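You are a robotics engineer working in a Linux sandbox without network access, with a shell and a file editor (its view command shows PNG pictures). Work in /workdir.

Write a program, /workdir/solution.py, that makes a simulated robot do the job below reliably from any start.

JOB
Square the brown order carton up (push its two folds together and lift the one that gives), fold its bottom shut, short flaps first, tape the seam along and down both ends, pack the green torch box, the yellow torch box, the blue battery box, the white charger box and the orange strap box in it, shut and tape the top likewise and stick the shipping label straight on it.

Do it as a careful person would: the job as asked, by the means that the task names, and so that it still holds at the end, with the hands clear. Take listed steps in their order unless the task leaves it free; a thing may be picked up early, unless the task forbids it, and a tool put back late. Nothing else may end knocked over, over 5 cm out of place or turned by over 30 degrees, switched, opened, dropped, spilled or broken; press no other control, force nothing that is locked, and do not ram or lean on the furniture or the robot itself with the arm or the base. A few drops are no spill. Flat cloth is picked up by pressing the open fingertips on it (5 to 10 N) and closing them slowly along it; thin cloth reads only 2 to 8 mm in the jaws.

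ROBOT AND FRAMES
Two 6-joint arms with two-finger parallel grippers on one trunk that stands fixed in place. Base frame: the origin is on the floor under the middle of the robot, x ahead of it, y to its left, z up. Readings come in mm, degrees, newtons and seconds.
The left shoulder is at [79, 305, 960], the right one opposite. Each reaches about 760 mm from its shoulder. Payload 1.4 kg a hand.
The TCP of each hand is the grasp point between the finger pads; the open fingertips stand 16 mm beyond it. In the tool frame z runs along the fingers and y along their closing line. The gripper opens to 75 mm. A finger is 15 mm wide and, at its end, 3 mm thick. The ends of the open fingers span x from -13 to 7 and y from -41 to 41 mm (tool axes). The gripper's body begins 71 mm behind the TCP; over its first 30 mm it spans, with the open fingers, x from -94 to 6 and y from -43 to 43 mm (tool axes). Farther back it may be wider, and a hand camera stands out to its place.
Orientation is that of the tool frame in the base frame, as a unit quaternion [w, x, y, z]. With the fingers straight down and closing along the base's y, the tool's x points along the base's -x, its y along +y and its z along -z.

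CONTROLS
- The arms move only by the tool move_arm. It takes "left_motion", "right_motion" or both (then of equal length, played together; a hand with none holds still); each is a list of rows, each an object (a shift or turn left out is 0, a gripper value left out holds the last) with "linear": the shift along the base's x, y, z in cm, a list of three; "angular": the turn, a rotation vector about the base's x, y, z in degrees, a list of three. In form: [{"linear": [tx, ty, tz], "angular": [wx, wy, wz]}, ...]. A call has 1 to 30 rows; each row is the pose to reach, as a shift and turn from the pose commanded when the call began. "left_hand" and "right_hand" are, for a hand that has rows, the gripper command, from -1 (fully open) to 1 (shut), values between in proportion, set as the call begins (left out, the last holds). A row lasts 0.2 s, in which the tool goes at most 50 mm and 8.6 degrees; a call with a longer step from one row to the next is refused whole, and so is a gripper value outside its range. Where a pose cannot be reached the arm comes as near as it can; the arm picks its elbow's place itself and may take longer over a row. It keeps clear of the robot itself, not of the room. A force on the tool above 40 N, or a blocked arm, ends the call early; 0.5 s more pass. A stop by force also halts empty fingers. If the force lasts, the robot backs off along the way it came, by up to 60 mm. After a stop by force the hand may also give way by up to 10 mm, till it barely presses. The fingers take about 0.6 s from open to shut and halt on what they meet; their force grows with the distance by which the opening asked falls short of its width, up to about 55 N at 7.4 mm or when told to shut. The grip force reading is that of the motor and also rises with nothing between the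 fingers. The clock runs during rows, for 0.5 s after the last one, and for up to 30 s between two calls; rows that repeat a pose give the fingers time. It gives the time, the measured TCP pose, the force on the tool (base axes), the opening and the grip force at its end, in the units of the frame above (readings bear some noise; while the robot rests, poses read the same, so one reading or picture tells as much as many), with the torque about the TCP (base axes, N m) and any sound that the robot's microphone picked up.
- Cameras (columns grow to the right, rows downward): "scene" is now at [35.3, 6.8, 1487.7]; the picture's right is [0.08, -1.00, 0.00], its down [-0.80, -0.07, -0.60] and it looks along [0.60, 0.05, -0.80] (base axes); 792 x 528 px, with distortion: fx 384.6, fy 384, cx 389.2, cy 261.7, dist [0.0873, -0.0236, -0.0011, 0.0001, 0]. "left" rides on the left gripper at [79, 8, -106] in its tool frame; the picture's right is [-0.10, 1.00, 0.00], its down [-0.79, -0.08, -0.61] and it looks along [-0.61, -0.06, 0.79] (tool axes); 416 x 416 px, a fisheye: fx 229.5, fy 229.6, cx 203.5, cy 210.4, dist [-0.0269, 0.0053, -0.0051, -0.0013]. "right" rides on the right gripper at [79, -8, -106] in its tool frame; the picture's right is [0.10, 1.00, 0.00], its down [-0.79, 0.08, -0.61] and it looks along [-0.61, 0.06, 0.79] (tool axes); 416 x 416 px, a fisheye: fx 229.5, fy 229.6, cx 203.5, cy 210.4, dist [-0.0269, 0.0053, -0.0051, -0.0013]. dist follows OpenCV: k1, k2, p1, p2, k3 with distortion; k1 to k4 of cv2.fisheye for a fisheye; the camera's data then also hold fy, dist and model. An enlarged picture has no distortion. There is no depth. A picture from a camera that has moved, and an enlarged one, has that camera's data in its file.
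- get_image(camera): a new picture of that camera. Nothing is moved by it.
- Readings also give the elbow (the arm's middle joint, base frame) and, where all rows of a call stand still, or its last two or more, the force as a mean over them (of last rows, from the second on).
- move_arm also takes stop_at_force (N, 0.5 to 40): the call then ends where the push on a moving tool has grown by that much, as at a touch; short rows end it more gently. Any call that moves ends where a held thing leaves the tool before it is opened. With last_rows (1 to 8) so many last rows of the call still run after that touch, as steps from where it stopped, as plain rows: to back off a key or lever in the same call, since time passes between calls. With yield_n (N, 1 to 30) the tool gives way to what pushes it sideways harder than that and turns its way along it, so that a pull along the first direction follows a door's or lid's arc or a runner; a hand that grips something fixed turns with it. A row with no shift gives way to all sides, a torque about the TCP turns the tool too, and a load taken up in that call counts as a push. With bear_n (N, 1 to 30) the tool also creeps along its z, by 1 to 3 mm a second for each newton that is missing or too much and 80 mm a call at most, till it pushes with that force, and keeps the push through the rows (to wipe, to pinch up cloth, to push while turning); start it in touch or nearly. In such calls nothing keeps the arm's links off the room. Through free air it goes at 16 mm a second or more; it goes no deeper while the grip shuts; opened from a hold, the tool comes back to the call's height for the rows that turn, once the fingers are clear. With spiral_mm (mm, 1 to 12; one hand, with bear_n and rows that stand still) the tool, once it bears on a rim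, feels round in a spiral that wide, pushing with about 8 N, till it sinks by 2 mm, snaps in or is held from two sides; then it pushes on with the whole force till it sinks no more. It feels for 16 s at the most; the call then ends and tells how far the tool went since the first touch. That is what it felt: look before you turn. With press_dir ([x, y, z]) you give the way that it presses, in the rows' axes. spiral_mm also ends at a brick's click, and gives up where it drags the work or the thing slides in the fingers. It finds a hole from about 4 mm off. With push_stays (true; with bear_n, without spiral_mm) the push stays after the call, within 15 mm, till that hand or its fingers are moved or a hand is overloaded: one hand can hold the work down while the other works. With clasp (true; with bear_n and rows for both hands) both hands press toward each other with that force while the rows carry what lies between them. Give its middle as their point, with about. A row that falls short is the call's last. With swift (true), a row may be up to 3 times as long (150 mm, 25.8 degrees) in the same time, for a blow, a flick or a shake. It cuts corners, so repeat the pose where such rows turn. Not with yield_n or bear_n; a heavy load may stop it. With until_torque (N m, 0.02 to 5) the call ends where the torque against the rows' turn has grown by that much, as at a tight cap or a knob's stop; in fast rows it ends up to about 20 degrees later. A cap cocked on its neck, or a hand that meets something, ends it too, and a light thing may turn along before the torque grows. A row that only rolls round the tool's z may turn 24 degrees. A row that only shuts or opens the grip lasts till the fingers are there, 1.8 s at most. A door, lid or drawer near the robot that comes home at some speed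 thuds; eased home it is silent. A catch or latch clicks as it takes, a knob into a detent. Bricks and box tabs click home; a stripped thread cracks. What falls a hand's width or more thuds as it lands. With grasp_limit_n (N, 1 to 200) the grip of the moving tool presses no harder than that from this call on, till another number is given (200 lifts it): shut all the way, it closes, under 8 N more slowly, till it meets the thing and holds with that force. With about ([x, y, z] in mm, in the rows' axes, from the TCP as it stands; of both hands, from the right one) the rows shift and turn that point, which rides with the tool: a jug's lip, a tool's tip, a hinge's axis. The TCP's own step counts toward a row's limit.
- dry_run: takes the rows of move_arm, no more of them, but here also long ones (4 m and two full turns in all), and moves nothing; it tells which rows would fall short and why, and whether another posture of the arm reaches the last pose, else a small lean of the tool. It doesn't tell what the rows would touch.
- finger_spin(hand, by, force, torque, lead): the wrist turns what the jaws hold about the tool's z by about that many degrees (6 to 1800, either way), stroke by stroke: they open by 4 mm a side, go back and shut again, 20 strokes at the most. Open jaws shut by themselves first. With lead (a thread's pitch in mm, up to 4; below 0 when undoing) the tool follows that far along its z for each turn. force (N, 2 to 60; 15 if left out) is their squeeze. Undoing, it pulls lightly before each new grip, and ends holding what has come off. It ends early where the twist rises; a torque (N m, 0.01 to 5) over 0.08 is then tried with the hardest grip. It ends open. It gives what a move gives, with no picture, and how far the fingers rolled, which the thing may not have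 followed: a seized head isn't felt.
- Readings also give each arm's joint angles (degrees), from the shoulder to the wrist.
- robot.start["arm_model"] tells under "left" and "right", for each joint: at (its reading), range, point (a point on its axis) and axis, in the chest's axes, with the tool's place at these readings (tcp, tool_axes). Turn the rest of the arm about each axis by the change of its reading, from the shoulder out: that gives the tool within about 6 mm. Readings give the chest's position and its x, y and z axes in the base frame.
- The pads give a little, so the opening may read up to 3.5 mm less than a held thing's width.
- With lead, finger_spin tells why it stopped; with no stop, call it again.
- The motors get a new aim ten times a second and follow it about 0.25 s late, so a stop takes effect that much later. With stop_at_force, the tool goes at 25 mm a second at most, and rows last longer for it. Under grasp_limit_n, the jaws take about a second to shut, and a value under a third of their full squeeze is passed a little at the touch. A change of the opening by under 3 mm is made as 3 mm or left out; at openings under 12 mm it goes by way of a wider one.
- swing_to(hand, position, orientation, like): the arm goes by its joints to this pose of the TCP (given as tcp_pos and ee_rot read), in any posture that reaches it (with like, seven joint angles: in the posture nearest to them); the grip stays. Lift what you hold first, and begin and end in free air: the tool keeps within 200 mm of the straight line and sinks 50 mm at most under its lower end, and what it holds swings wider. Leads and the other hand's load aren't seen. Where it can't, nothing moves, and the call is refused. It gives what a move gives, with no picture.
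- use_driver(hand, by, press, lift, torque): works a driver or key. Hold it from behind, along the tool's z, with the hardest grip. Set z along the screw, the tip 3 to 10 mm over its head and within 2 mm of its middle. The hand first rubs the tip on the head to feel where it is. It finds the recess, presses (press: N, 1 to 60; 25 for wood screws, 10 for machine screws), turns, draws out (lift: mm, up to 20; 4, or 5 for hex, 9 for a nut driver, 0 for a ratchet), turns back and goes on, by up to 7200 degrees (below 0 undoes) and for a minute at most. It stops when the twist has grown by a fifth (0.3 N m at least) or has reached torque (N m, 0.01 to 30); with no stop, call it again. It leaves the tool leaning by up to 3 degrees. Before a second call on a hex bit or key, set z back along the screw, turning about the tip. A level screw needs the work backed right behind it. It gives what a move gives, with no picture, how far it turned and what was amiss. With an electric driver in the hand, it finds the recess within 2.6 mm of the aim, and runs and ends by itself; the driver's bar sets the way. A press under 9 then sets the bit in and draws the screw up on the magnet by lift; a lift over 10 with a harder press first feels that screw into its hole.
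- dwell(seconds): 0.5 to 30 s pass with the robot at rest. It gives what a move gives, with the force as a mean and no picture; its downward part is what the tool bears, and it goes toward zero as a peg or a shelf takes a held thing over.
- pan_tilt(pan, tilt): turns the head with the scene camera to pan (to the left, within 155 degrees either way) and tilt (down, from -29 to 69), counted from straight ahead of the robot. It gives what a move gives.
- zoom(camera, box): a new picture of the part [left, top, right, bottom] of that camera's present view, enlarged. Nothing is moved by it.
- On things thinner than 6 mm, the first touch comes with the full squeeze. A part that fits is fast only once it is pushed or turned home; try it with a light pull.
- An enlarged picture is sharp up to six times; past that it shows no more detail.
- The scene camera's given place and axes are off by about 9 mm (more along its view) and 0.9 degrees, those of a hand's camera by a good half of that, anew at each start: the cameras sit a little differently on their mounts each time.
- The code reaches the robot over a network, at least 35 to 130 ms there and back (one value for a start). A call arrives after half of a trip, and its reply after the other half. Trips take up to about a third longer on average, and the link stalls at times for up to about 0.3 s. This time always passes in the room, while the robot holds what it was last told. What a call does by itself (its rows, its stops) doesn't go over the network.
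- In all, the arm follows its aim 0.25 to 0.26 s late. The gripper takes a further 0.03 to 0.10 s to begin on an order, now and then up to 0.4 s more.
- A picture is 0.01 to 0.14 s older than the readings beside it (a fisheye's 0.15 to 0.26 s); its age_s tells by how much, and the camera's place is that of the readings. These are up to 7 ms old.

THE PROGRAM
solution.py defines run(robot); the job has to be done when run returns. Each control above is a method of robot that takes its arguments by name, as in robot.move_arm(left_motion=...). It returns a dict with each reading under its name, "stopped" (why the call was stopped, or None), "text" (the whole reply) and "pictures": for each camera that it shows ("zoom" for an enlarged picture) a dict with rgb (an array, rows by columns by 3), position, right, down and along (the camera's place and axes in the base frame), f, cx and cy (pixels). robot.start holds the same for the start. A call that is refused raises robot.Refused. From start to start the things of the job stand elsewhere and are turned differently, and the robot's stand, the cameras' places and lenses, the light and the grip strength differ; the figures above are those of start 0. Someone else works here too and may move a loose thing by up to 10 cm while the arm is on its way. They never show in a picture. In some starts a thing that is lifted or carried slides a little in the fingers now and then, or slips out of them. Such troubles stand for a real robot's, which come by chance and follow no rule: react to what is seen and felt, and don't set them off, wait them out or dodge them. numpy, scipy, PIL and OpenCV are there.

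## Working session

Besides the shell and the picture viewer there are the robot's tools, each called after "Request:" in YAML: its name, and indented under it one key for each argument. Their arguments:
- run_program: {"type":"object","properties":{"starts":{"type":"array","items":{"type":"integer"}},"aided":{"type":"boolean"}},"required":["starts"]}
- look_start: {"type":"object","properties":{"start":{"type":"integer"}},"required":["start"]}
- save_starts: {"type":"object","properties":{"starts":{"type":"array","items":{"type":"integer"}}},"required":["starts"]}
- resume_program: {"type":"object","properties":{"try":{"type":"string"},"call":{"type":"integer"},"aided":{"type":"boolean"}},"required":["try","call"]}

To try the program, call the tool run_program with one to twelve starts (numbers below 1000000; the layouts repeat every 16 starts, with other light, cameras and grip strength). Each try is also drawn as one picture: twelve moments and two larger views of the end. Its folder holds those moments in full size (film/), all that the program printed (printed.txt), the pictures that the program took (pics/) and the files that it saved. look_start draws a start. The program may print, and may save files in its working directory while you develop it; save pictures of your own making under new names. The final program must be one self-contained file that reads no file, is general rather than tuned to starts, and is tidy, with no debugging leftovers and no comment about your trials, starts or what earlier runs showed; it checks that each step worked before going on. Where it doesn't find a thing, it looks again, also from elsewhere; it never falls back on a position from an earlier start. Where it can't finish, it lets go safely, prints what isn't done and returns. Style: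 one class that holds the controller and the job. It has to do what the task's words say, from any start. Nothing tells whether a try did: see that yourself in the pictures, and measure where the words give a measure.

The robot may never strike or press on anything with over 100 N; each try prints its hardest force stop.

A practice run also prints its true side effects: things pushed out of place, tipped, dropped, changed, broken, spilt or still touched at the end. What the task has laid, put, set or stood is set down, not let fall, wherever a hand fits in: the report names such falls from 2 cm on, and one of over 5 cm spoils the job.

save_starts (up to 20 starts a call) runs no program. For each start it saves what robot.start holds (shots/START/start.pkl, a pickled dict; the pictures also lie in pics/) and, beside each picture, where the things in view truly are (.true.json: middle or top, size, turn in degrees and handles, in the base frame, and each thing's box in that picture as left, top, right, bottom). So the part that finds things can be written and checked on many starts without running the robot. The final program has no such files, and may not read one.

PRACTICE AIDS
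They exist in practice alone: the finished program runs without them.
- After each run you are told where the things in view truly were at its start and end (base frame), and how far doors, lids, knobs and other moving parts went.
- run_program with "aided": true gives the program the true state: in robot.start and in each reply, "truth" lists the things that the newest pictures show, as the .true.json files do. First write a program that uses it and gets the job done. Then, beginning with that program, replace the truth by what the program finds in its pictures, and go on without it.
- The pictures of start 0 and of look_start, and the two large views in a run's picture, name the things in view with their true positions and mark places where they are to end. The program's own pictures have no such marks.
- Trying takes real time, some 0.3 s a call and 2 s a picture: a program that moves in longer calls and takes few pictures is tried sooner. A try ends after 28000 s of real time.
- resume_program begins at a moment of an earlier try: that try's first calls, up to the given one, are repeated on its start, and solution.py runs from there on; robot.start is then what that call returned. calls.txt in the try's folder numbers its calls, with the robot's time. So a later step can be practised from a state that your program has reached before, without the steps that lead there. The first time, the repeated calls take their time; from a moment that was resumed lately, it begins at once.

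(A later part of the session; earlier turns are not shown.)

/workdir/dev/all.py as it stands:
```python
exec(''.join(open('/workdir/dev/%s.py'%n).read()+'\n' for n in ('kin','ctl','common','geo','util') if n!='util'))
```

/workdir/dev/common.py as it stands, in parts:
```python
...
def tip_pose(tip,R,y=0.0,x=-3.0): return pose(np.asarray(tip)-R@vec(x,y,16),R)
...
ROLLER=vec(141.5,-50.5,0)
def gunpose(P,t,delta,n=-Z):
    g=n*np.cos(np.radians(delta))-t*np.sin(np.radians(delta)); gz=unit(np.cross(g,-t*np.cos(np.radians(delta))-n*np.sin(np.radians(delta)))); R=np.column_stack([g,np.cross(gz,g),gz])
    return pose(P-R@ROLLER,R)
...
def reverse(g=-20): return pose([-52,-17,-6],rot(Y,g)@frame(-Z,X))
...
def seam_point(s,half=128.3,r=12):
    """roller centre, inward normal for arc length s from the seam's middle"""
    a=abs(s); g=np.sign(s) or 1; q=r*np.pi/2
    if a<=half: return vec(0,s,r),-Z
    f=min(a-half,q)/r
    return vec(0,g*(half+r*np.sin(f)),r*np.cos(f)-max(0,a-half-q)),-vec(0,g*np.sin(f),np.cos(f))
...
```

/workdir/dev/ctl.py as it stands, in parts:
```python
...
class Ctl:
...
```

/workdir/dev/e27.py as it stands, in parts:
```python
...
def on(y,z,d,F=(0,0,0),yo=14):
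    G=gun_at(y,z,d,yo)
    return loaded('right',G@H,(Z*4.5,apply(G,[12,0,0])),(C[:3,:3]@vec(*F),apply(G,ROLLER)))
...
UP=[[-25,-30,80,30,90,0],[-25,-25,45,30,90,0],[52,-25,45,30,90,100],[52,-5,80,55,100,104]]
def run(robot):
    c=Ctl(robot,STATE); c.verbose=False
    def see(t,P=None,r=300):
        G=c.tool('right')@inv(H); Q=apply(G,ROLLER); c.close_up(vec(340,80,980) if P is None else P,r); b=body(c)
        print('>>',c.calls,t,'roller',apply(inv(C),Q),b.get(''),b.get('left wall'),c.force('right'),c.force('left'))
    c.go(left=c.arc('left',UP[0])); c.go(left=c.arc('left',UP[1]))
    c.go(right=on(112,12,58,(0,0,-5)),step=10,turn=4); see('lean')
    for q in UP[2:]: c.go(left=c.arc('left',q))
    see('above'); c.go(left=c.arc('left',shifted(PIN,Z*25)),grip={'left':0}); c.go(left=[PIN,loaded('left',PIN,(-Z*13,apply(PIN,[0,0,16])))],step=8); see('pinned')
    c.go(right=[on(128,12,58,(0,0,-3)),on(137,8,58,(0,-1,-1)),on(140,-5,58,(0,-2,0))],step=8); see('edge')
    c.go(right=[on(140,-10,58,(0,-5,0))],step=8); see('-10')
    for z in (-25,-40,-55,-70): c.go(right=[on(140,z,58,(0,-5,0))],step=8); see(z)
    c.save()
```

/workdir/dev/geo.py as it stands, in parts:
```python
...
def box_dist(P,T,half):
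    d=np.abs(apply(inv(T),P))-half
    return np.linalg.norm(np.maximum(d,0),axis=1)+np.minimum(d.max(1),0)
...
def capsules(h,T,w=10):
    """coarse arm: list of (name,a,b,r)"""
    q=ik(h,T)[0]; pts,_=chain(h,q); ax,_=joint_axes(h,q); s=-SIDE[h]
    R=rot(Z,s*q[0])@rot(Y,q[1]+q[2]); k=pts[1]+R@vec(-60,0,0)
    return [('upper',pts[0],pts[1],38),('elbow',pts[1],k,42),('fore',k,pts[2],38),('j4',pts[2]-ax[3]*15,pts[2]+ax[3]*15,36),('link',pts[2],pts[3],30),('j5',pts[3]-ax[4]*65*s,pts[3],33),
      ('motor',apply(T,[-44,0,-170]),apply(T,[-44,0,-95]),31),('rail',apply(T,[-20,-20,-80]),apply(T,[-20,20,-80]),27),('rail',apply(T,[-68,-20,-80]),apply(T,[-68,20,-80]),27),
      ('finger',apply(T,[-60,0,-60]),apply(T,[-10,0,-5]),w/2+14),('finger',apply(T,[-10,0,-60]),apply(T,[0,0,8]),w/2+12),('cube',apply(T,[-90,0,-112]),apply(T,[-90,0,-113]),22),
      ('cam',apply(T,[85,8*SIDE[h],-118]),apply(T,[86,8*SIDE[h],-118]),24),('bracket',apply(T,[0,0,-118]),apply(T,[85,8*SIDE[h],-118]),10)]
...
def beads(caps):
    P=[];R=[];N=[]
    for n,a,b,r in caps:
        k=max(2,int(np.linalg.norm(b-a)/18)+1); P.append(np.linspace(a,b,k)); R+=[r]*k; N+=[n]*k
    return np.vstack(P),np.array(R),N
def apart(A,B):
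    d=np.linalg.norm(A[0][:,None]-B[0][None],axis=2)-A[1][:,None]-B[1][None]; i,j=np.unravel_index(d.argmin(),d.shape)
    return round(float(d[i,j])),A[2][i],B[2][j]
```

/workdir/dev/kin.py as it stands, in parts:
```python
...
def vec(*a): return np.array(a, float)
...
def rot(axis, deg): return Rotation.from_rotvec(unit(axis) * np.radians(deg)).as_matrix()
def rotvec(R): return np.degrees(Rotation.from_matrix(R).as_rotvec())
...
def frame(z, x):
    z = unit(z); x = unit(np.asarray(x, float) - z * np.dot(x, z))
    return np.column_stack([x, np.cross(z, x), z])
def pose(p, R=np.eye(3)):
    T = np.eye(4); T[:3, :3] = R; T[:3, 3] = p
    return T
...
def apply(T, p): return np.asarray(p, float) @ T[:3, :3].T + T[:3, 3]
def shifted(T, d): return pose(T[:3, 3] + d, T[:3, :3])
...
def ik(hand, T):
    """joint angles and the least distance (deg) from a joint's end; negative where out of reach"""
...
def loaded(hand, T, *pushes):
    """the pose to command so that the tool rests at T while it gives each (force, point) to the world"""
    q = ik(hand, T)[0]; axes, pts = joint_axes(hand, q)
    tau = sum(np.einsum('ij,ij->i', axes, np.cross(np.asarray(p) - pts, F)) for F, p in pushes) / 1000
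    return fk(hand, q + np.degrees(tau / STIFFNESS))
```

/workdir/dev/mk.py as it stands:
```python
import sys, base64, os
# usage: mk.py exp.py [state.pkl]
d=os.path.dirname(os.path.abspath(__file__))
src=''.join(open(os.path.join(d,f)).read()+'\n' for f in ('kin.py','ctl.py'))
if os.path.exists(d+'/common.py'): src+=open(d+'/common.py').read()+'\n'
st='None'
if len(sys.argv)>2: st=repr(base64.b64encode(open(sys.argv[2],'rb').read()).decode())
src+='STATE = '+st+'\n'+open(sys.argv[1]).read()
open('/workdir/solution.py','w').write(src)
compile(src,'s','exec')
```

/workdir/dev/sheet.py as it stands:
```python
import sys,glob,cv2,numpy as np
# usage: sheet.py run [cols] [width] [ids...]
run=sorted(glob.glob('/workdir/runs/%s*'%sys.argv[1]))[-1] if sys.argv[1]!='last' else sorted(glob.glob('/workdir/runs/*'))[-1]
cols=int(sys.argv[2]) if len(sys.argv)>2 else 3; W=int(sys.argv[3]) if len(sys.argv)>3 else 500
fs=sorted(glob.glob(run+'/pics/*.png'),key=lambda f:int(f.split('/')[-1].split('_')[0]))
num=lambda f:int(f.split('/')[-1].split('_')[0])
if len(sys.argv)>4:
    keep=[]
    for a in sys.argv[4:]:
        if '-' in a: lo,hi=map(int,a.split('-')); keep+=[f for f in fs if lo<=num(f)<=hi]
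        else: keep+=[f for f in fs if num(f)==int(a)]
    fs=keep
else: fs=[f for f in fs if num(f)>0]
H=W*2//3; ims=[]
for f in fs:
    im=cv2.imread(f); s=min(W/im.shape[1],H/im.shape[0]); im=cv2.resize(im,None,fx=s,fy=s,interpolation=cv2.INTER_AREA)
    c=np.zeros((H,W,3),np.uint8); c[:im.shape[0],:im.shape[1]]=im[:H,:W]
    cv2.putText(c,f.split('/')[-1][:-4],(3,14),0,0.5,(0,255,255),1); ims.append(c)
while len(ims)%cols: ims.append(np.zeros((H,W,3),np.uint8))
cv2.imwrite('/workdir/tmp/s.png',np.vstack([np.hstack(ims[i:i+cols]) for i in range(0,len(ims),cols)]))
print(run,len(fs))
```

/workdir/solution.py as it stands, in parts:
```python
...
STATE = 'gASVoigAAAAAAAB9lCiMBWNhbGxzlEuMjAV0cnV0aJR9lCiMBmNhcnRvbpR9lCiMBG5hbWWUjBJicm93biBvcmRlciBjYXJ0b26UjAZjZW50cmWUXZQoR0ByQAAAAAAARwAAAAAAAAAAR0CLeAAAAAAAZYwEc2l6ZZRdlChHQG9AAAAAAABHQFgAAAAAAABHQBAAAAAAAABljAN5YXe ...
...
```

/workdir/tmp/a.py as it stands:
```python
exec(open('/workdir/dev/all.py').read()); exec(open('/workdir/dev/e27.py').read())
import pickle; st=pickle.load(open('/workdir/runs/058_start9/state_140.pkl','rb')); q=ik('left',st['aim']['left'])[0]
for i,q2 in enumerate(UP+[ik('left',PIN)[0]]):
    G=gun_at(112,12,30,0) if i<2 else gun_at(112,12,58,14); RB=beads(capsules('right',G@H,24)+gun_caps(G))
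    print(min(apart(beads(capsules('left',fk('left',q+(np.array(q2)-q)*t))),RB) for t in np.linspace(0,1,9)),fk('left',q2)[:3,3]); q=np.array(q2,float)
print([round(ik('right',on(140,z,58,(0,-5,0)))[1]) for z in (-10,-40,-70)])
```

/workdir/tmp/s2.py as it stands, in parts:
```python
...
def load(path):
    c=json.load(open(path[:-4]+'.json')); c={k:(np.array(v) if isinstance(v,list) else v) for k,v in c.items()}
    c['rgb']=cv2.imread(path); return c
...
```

View /workdir/tmp/s.png

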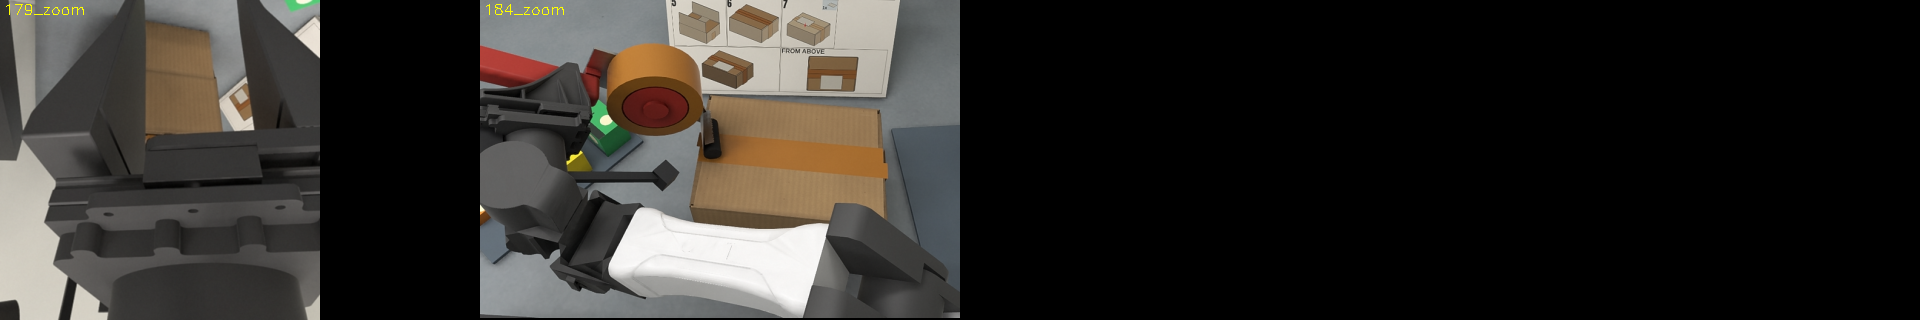

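```bash
cd /workdir; sed -i 's/^UP=.*/UP=[[-25,-15,80,50,90,0],[-25,-10,55,60,90,0],[52,-10,55,60,90,100],[52,0,78,58,100,104]]/' dev/e27.py; python3 tmp/a.py; python3 dev/mk.py dev/e27.py runs/058_start9/state_140.pkl
```

```text
(120, 'upper', 'motor') [ 375.   446.9 1231.5]
(135, 'cam', 'cube') [ 355.2  437.6 1331. ]
(83, 'upper', 'motor') [ 234.6    6.1 1380.8]
(35, 'cam', 'elbow') [ 311.4  -43.1 1164.6]
(22, 'cam', 'elbow') [315.2 -31.7 943.8]
[13, 16, 18]
```

Request:
resume_program:
  try: "058_start9"
  call: 140
  aided: true

```text
start 9: the program crashed; ended at 242 s after 11 calls; force stops 0; side effects: od gun is still touched; od carton front bottom is still touched; picture: runs/062_start9/film.png
truly, at the start (base frame, mm): brown order carton middle [399.0, 126.0, 742.0], turned -87.0 degrees; green torch box middle [551.0, 375.0, 776.0], turned -128.0 degrees; brown order carton inside top [357.0, 124.0, 833.0], turned -87.0 degrees; yellow torch box middle [480.0, 431.0, 776.0], turned -128.0 degrees; blue battery box middle [450.0, 521.0, 759.0], turned -128.0 degrees; white charger box middle [385.0, 440.0, 765.0], turned -128.0 degrees; orange strap box middle [363.0, 524.0, 760.0], turned -128.0 degrees; shipping label middle [488.0, -412.0, 823.0], turned -83.0 degrees; brown order carton back bottom flap middle [314.0, -58.0, 752.0], turned to 0.0 degrees (shut 90.0, open 0.0); brown order carton front bottom flap middle [305.0, 122.0, 742.0], turned to 0.0 degrees (shut 90.0, open 0.0); brown order carton back wall middle [407.0, -54.0, 752.0], turned to 178.0 degrees (shut 90.0, open 0.0); brown order carton left bottom flap middle [308.0, 157.0, 749.0], turned to 0.0 degrees (shut 90.0, open 0.0); order board middle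 [457.0, 449.0, 744.0], turned -128.0 degrees; brown order carton left wall middle [397.0, 161.0, 749.0], turned to 2.0 degrees (shut 90.0, open 0.0); brown order carton back top flap middle [501.0, -49.0, 752.0], turned to 0.0 degrees (shut 90.0, open 0.0); brown order carton left top flap middle [487.0, 165.0, 749.0], turned to 0.0 degrees (shut 90.0, open 0.0)
truly, at the end (base frame, mm): brown order carton middle [291.0, 0.0, 879.0], turned -93.0 degrees; green torch box middle [551.0, 375.0, 776.0], turned -128.0 degrees; yellow torch box middle [480.0, 431.0, 776.0], turned -128.0 degrees; blue battery box middle [450.0, 521.0, 759.0], turned -128.0 degrees; white charger box middle [385.0, 440.0, 765.0], turned -128.0 degrees; orange strap box middle [363.0, 524.0, 760.0], turned -128.0 degrees; shipping label middle [488.0, -412.0, 823.0], turned -83.0 degrees; brown order carton front bottom flap middle [337.0, -2.0, 927.0], turned to 90.2 degrees (shut 90.0, open 0.0); red tape gun middle [378.0, 198.0, 1060.0], turned -78.0 degrees; brown order carton right bottom flap middle [378.0, -83.0, 923.0], turned to 90.0 degrees (shut 90.0, open 0.0); brown order carton back bottom flap middle [430.0, -1.0, 926.0], turned to 90.1 degrees (shut 90.0, open 0.0); brown order carton right wall middle [377.0, -128.0, 878.0], turned to 91.8 degrees (shut 90.0, open 0.0); brown order carton left bottom flap middle [389.0, 79.0, 923.0], turned to 90.0 degrees (shut 90.0, open 0.0); brown order carton back wall middle [475.0, -4.0, 878.0], turned to 88.2 degrees (shut 90.0, open 0.0); brown order carton left wall middle [390.0, 125.0, 878.0], turned to 91.8 degrees (shut 90.0, open 0.0); brown order carton left top flap middle [390.0, 125.0, 789.0], turned to -0.0 degrees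 (shut 90.0, open 0.0)
truly, parts that move: brown order carton back bottom flap turns from 90 (shut) to 0 (open) degrees: 0 at the start, 0 to 90.2 on the way, 90.1 at the end; brown order carton front bottom flap turns from 90 (shut) to 0 (open) degrees: 0 at the start, 0 to 90.2 on the way, 90.2 at the end; brown order carton back wall turns from 90 (shut) to 0 (open) degrees: 178 at the start, 88.2 to 178 on the way, 88.2 at the end; brown order carton left bottom flap turns from 90 (shut) to 0 (open) degrees: 0 at the start, 0 to 90 on the way, 90 at the end; brown order carton left wall turns from 90 (shut) to 0 (open) degrees: 2 at the start, 2 to 91.8 on the way, 91.8 at the end; brown order carton back top flap turns from 90 (shut) to 0 (open) degrees: 0 at the start, 0 to 0 on the way, 0 at the end; brown order carton left top flap turns from 90 (shut) to 0 (open) degrees: 0 at the start, 0 to 0 on the way, -0 at the end; brown order carton right bottom flap turns from 90 (shut) to 0 (open) degrees: 90 at the start, 90 to 90 on the way, 90 at the end
>> 144 lean roller [  2.5 115.8  13.4] ([292.0, 0.0, 879.0], None) ([390.0, 125.0, 878.0], 91.8) [-0.1 -2.1  0.6] [-0.4  0.  -2.1]
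>> 147 above roller [  2.5 115.7  13.4] ([292.0, 0.0, 879.0], None) ([390.0, 125.0, 878.0], 91.8) [-0.7 -2.   0.9] [-0.4  0.5  1.4]
>> 150 pinned roller [  2.5 115.6  13.5] ([291.0, 0.0, 879.0], None) ([390.0, 125.0, 878.0], 91.8) [-0.4 -1.3  1. ] [-0.2 -0.1 12.9]
   ! ['right hand out of reach, approached as far as the arm can: row 1 (row 1: the arm would meet the other arm; short by 6.0 mm and 0.0 degrees)']
stopped at call 151
```

```bash
cd /workdir; python3 dev/sheet.py last 4 480
```

```text
/workdir/runs/062_start9 4
```

View /workdir/tmp/s.png

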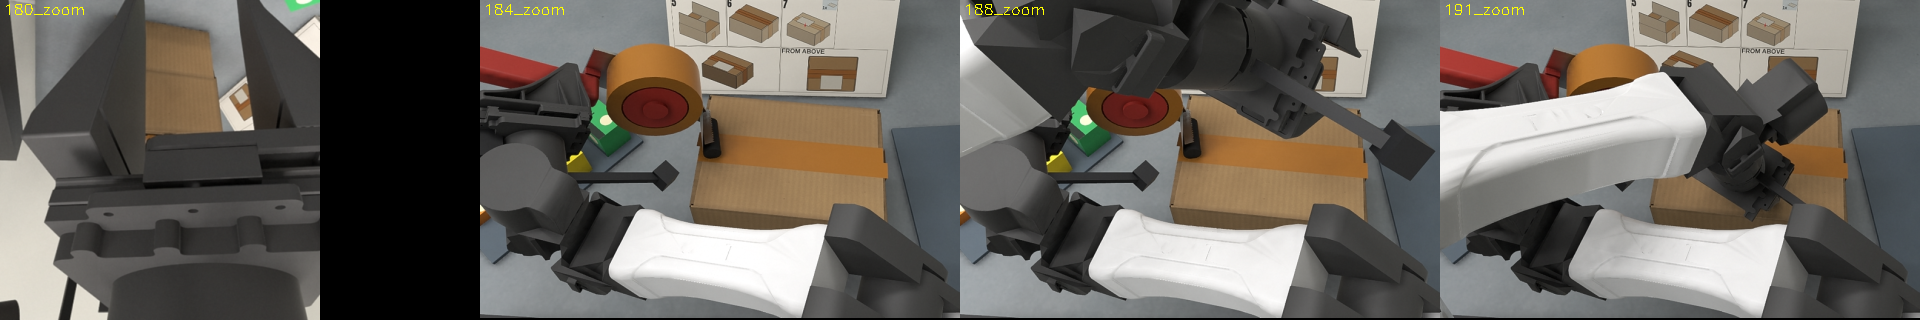

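```bash
cd /workdir
python3 - <<'E'
s=open('/workdir/dev/e27.py').read()
s=open('/workdir/dev/geo.py').read()+s[:s.index('def run')]+'''
def run(robot):
    c=Ctl(robot,STATE); rng=np.random.default_rng(0); out=[]
    def rows(h,ps): A=c.aim[h]; return [{'linear':((T[:3,3]-A[:3,3])/10).tolist(),'angular':rotvec(T[:3,:3]@A[:3,:3].T).tolist()} for T in ps]
    while len(out)<150:
        Rr=on(rng.uniform(60,140),rng.uniform(-60,20),rng.uniform(50,70),yo=rng.uniform(10,25))
        if ik('right',Rr)[1]<5: continue
        T=tip_pose(apply(C,[rng.uniform(-70,40),rng.uniform(-60,40),rng.uniform(0,60)]),frame(rot(Z,rng.uniform(-60,10))@rot(Y,-rng.uniform(15,55))@-Z,rot(Z,rng.uniform(-100,60))@-X))
        if ik('left',T)[1]<5: continue
        RB=beads(capsules('right',Rr,24)); cl=apart(beads(capsules('left',T,40)),RB)
        if not -5<cl[0]<60: continue
        U=shifted(T,vec(20,0,140))
        if ik('left',U)[1]<3 or apart(beads(capsules('left',U,40)),RB)[0]<cl[0]: continue
        r=robot.dry_run(left_motion=rows('left',[U,T]),right_motion=rows('right',[Rr,Rr]))
        out.append((T,Rr,cl,r['text']))
        if len(out)<4: print(cl,r['text'])
    pickle.dump(out,open('dry.pkl','wb'))
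'''
open('/workdir/dev/e28.py','w').write(s)
E
python3 dev/mk.py dev/e28.py runs/062_start9/state_147.pkl
```

```text
(no output)
```

Request:
resume_program:
  try: "062_start9"
  call: 147
  aided: true

```text
start 9: the program ran to its end; ended at 245 s after 150 calls; force stops 0; side effects: od gun is still touched; picture: runs/063_start9/film.png
truly, at the start (base frame, mm): brown order carton middle [399.0, 126.0, 742.0], turned -87.0 degrees; green torch box middle [551.0, 375.0, 776.0], turned -128.0 degrees; brown order carton inside top [357.0, 124.0, 833.0], turned -87.0 degrees; yellow torch box middle [480.0, 431.0, 776.0], turned -128.0 degrees; blue battery box middle [450.0, 521.0, 759.0], turned -128.0 degrees; white charger box middle [385.0, 440.0, 765.0], turned -128.0 degrees; orange strap box middle [363.0, 524.0, 760.0], turned -128.0 degrees; shipping label middle [488.0, -412.0, 823.0], turned -83.0 degrees; brown order carton back bottom flap middle [314.0, -58.0, 752.0], turned to 0.0 degrees (shut 90.0, open 0.0); brown order carton front bottom flap middle [305.0, 122.0, 742.0], turned to 0.0 degrees (shut 90.0, open 0.0); brown order carton back wall middle [407.0, -54.0, 752.0], turned to 178.0 degrees (shut 90.0, open 0.0); brown order carton left bottom flap middle [308.0, 157.0, 749.0], turned to 0.0 degrees (shut 90.0, open 0.0); order board middle [457.0, 449.0, 744.0], turned -128.0 degrees; brown order carton left wall middle [397.0, 161.0, 749.0], turned to 2.0 degrees (shut 90.0, open 0.0); brown order carton back top flap middle [501.0, -49.0, 752.0], turned to 0.0 degrees (shut 90.0, open 0.0); brown order carton left top flap middle [487.0, 165.0, 749.0], turned to 0.0 degrees (shut 90.0, open 0.0)
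truly, at the end (base frame, mm): brown order carton middle [292.0, 0.0, 879.0], turned -93.0 degrees; green torch box middle [551.0, 375.0, 776.0], turned -128.0 degrees; brown order carton inside top [383.0, -5.0, 921.0], turned -93.0 degrees; yellow torch box middle [480.0, 431.0, 776.0], turned -128.0 degrees; blue battery box middle [450.0, 521.0, 759.0], turned -128.0 degrees; white charger box middle [385.0, 440.0, 765.0], turned -128.0 degrees; orange strap box middle [363.0, 524.0, 760.0], turned -128.0 degrees; shipping label middle [488.0, -412.0, 823.0], turned -83.0 degrees; red tape gun middle [378.0, 198.0, 1060.0], turned -78.0 degrees; brown order carton left bottom flap middle [389.0, 79.0, 923.0], turned to 89.9 degrees (shut 90.0, open 0.0); brown order carton left wall middle [390.0, 125.0, 878.0], turned to 91.8 degrees (shut 90.0, open 0.0); brown order carton front bottom flap middle [337.0, -2.0, 927.0], turned to 90.2 degrees (shut 90.0, open 0.0); brown order carton right bottom flap middle [378.0, -83.0, 923.0], turned to 89.9 degrees (shut 90.0, open 0.0); brown order carton back bottom flap middle [430.0, -1.0, 926.0], turned to 90.1 degrees (shut 90.0, open 0.0); brown order carton left top flap middle [390.0, 125.0, 789.0], turned to -0.0 degrees (shut 90.0, open 0.0); brown order carton right wall middle [377.0, -128.0, 879.0], turned to 91.8 degrees (shut 90.0, open 0.0)
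truly, parts that move: brown order carton back bottom flap turns from 90 (shut) to 0 (open) degrees: 0 at the start, 0 to 90.2 on the way, 90.1 at the end; brown order carton front bottom flap turns from 90 (shut) to 0 (open) degrees: 0 at the start, 0 to 90.2 on the way, 90.2 at the end; brown order carton back wall turns from 90 (shut) to 0 (open) degrees: 178 at the start, 88.2 to 178 on the way, 88.2 at the end; brown order carton left bottom flap turns from 90 (shut) to 0 (open) degrees: 0 at the start, 0 to 90 on the way, 89.9 at the end; brown order carton left wall turns from 90 (shut) to 0 (open) degrees: 2 at the start, 2 to 91.8 on the way, 91.8 at the end; brown order carton back top flap turns from 90 (shut) to 0 (open) degrees: 0 at the start, 0 to 0 on the way, 0 at the end; brown order carton left top flap turns from 90 (shut) to 0 (open) degrees: 0 at the start, 0 to 0 on the way, -0 at the end; brown order carton right bottom flap turns from 90 (shut) to 0 (open) degrees: 90 at the start, 89.9 to 90 on the way, 89.9 at the end
(27, 'fore', 'j5') every row is in reach
(-2, 'fore', 'j5') left hand would fall short: row 1, 2 (row 1: the arm would meet the other arm; short by 18.0 mm and 7.0 degrees; another posture of the arm reaches the last pose)
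(19, 'fore', 'fore') left hand would fall short: row 1 (row 1: the arm would meet the other arm; short by 111.0 mm and 56.0 degrees; no clear posture reaches the last pose from here; it does with the tool turned by [-5.0, 11.0, -9.0] degrees about the base axes)
right hand would fall short: row 1 (row 1: the arm would meet the other arm; short by 23.0 mm and 5.0 degrees; another posture of the arm reaches the last pose)
```

```bash
cd /workdir; cat > tmp/a.py <<'E'
import pickle,re,numpy as np
D=pickle.load(open('/workdir/runs/063_start9/dry.pkl','rb'))
from collections import defaultdict
G=defaultdict(list)
for T,R,cl,t in D:
    bad=any('2' in m for m in re.findall(r'fall short: row ([\d, ]+)',t)); G[cl[1:]].append((cl[0],'X' if bad else ('1' if 'short' in t else '.')))
for k,v in G.items(): print(k,' '.join('%d%s'%x for x in sorted(v)))
E
python3 tmp/a.py
```

```text
('fore', 'j5') -4X -4X -4X -4X -2X -2X -2X 0X 0X 0X 1X 2X 3X 3X 5. 5X 9. 91 9X 10X 12. 12X 13. 13X 14. 14X 15X 161 18. 211 221 23X 24. 24X 24X 27. 28. 30. 37.
('fore', 'fore') -41 -4X 9. 9X 191
('cam', 'cam') -4. -41 -4X -3X -3X -11 -1X 0. 01 0X 1X 1X 3X 61 6X 6X 7X 81 81 10X 12X 13X 16X 16X 17X 28X 42.
('j4', 'fore') -4X -3X -2X -1X 0X 0X 1X 1X 3X 3X 5X 6X 6X 7X 8X 8X 9X 9X 9X 9X 12X 13. 13X 16. 16. 18. 19X 19X 20X 23. 26. 27X 28. 28. 30.
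('cam', 'fore') 6X 7X 9X 9X 11X 11X 11X 14X 15X 28. 281 371
('bracket', 'cam') -3X -21 5X 19X
('cam', 'j4') -11 01 14X
('rail', 'cam') 2. 3X 7X 8. 13. 14. 16X 17. 19. 20. 21. 26. 33.
('upper', 'j5') 24. 32. 33X 39.
('j5', 'fore') 26X 34.
('cam', 'finger') 15X
('motor', 'fore') 5.
('cam', 'bracket') 1X 61
('j4', 'elbow') -4X
('cam', 'elbow') 20X
```

```bash
cd /workdir; cat > tmp/opt.py <<'E'
exec(open('/workdir/dev/all.py').read())
import sys
from scipy.optimize import differential_evolution
def gp(C,s,d,yo,ti):
    P,n=seam_point(s); return C@pose(P,rot(Z,yo)@rot(Y,ti))@gunpose(vec(0,0,0),Y,d),n
def arm(C,H,s,d,F,yo=0,ti=0):
    G,n=gp(C,s,d,yo,ti); return G,loaded('right',G@H,(Z*4.5,apply(G,[12,0,0])),(C[:3,:3]@n*F,apply(G,ROLLER)))
def score(v,z,xc,yc,show=False):
    yaw,g,d0,dE,yo,ti,px,py,tilt,az,roll,ti0=v
    C=pose([xc,yc,z],rot(Z,yaw)); H=reverse(g); caps=[]; ms=[]
    for s,d,F in ((-195,d0,0),(-195,d0,5)): ms.append(ik('right',arm(C,H,s,d,F,0,ti0)[1])[1])
    for s,d,F in ((60,10,5),(118,dE-10,5),(185,dE,4.5)):
        G,T=arm(C,H,s,d,F,yo,ti); ms.append(ik('right',T)[1]); caps+=capsules('right',T,24)+capsules('right',G@H,24)
    R=frame(rot(Z,az)@rot(Y,-tilt)@-Z,rot(Z,az)@rot(Y,-tilt)@rot(Z,roll)@-X); T=tip_pose(apply(C,[px,py,0]),R); A=loaded('left',T,(-Z*9,T[:3,3]))
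    ms.append(ik('left',A)[1])
    L=beads(capsules('left',A)+capsules('left',T)); cl=apart(L,beads(caps))
    B=beads([c for c in capsules('left',T) if c[0] in ('rail','cam','motor','cube')]); own=(box_dist(B[0],C@pose([0,0,-95]),vec(93,128,95))-B[1]).min()
    if show: print(z,xc,yc,v,cl,np.round(ms),round(own),ik('left',T)[0])
    return -min(cl[0],90)+8*sum(max(0,6-m) for m in ms)+3*max(0,5-own)
for z,xc,yc in ((929,450,50),(929,450,-20),(845,450,50)):
    r=differential_evolution(score,[(-5,15),(0,25),(-15,3),(47,60),(-6,6),(-8,8),(-75,-50),(-60,100),(55,88),(-60,20),(-110,110),(-8,8)],args=(z,xc,yc),popsize=6,maxiter=40,seed=1,polish=False)
    score(r.x,z,xc,yc,True); sys.stdout.flush()
E
time python3 tmp/opt.py
```

```text
929 450 50 [ 11.6  18.7 -12.5  48.2   5.3   6.9 -74.   83.6  84.7  16.5  93.1   5.7] (0, 'fore', 'fore') [12. 12. 43. 28. 12.  7.] 51 [ 59.6  15.9 162.9 -67.6 165.1 113.5]
929 450 -20 [   4.9    8.6   -7.5   47.     2.5    7.6  -72.5   86.8   76.6  -17.1 -109.2    2.9] (20, 'fore', 'fore') [31. 30. 44. 26. 12. 17.] 48 [ 60.5  15.4 155.9 -63.2 131.9 -96.9]
845 450 50 [ 12.5   9.9  -7.6  47.9   4.9   6.7 -69.5  99.8  66.5 -14.6 -91.6   6.7] (-19, 'j5', 'fore') [13. 11. 44. 31.  8.  8.] 45 [ 52.2  22.7 166.  -69.9 124.1 -74.5]
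real	1m28.732s
user	1m20.804s
sys	0m7.556s
```

```bash
cd /workdir && ls dev runs | head -150
```

```text
dev:
all.py
common.py
ctl.py
e1.py
e10.py
e11.py
e12.py
e13.py
e14.py
e15.py
e16.py
e17.py
e18.py
e19.py
e2.py
e20.py
e21.py
e22.py
e23.py
e24.py
e25.py
e26.py
e27.py
e28.py
e2b.py
e2c.py
e3.py
e3b.py
e4.py
e5.py
e6.py
e7.py
e7b.py
e8.py
e9.py
e9b.py
e9c.py
geo.py
kin.py
mk.py
sheet.py
util.py

runs:
002_start6
003_start8
004_start8
005_start8
006_start8
007_start8
008_start8
009_start0
010_start8
011_start8
012_start8
013_start8
014_start8
015_start14
016_start14
017_start14
018_start14
019_start14
020_start14
021_start14
022_start14
023_start14
024_start14
025_start14
026_start9
027_start9
028_start9
029_start12
029_start6
029_start8
030_start12
031_start12
032_start8
033_start8
034_start8
035_start8
036_start9
037_start9
038_start9
039_start9
040_start9
041_start9
042_start9
043_start9
044_start9
045_start9
046_start9
047_start9
048_start9
049_start9
050_start9
051_start9
052_start9
053_start9
054_start9
055_start9
056_start9
057_start9
058_start9
059_start9
060_start9
061_start9
062_start9
063_start9
```

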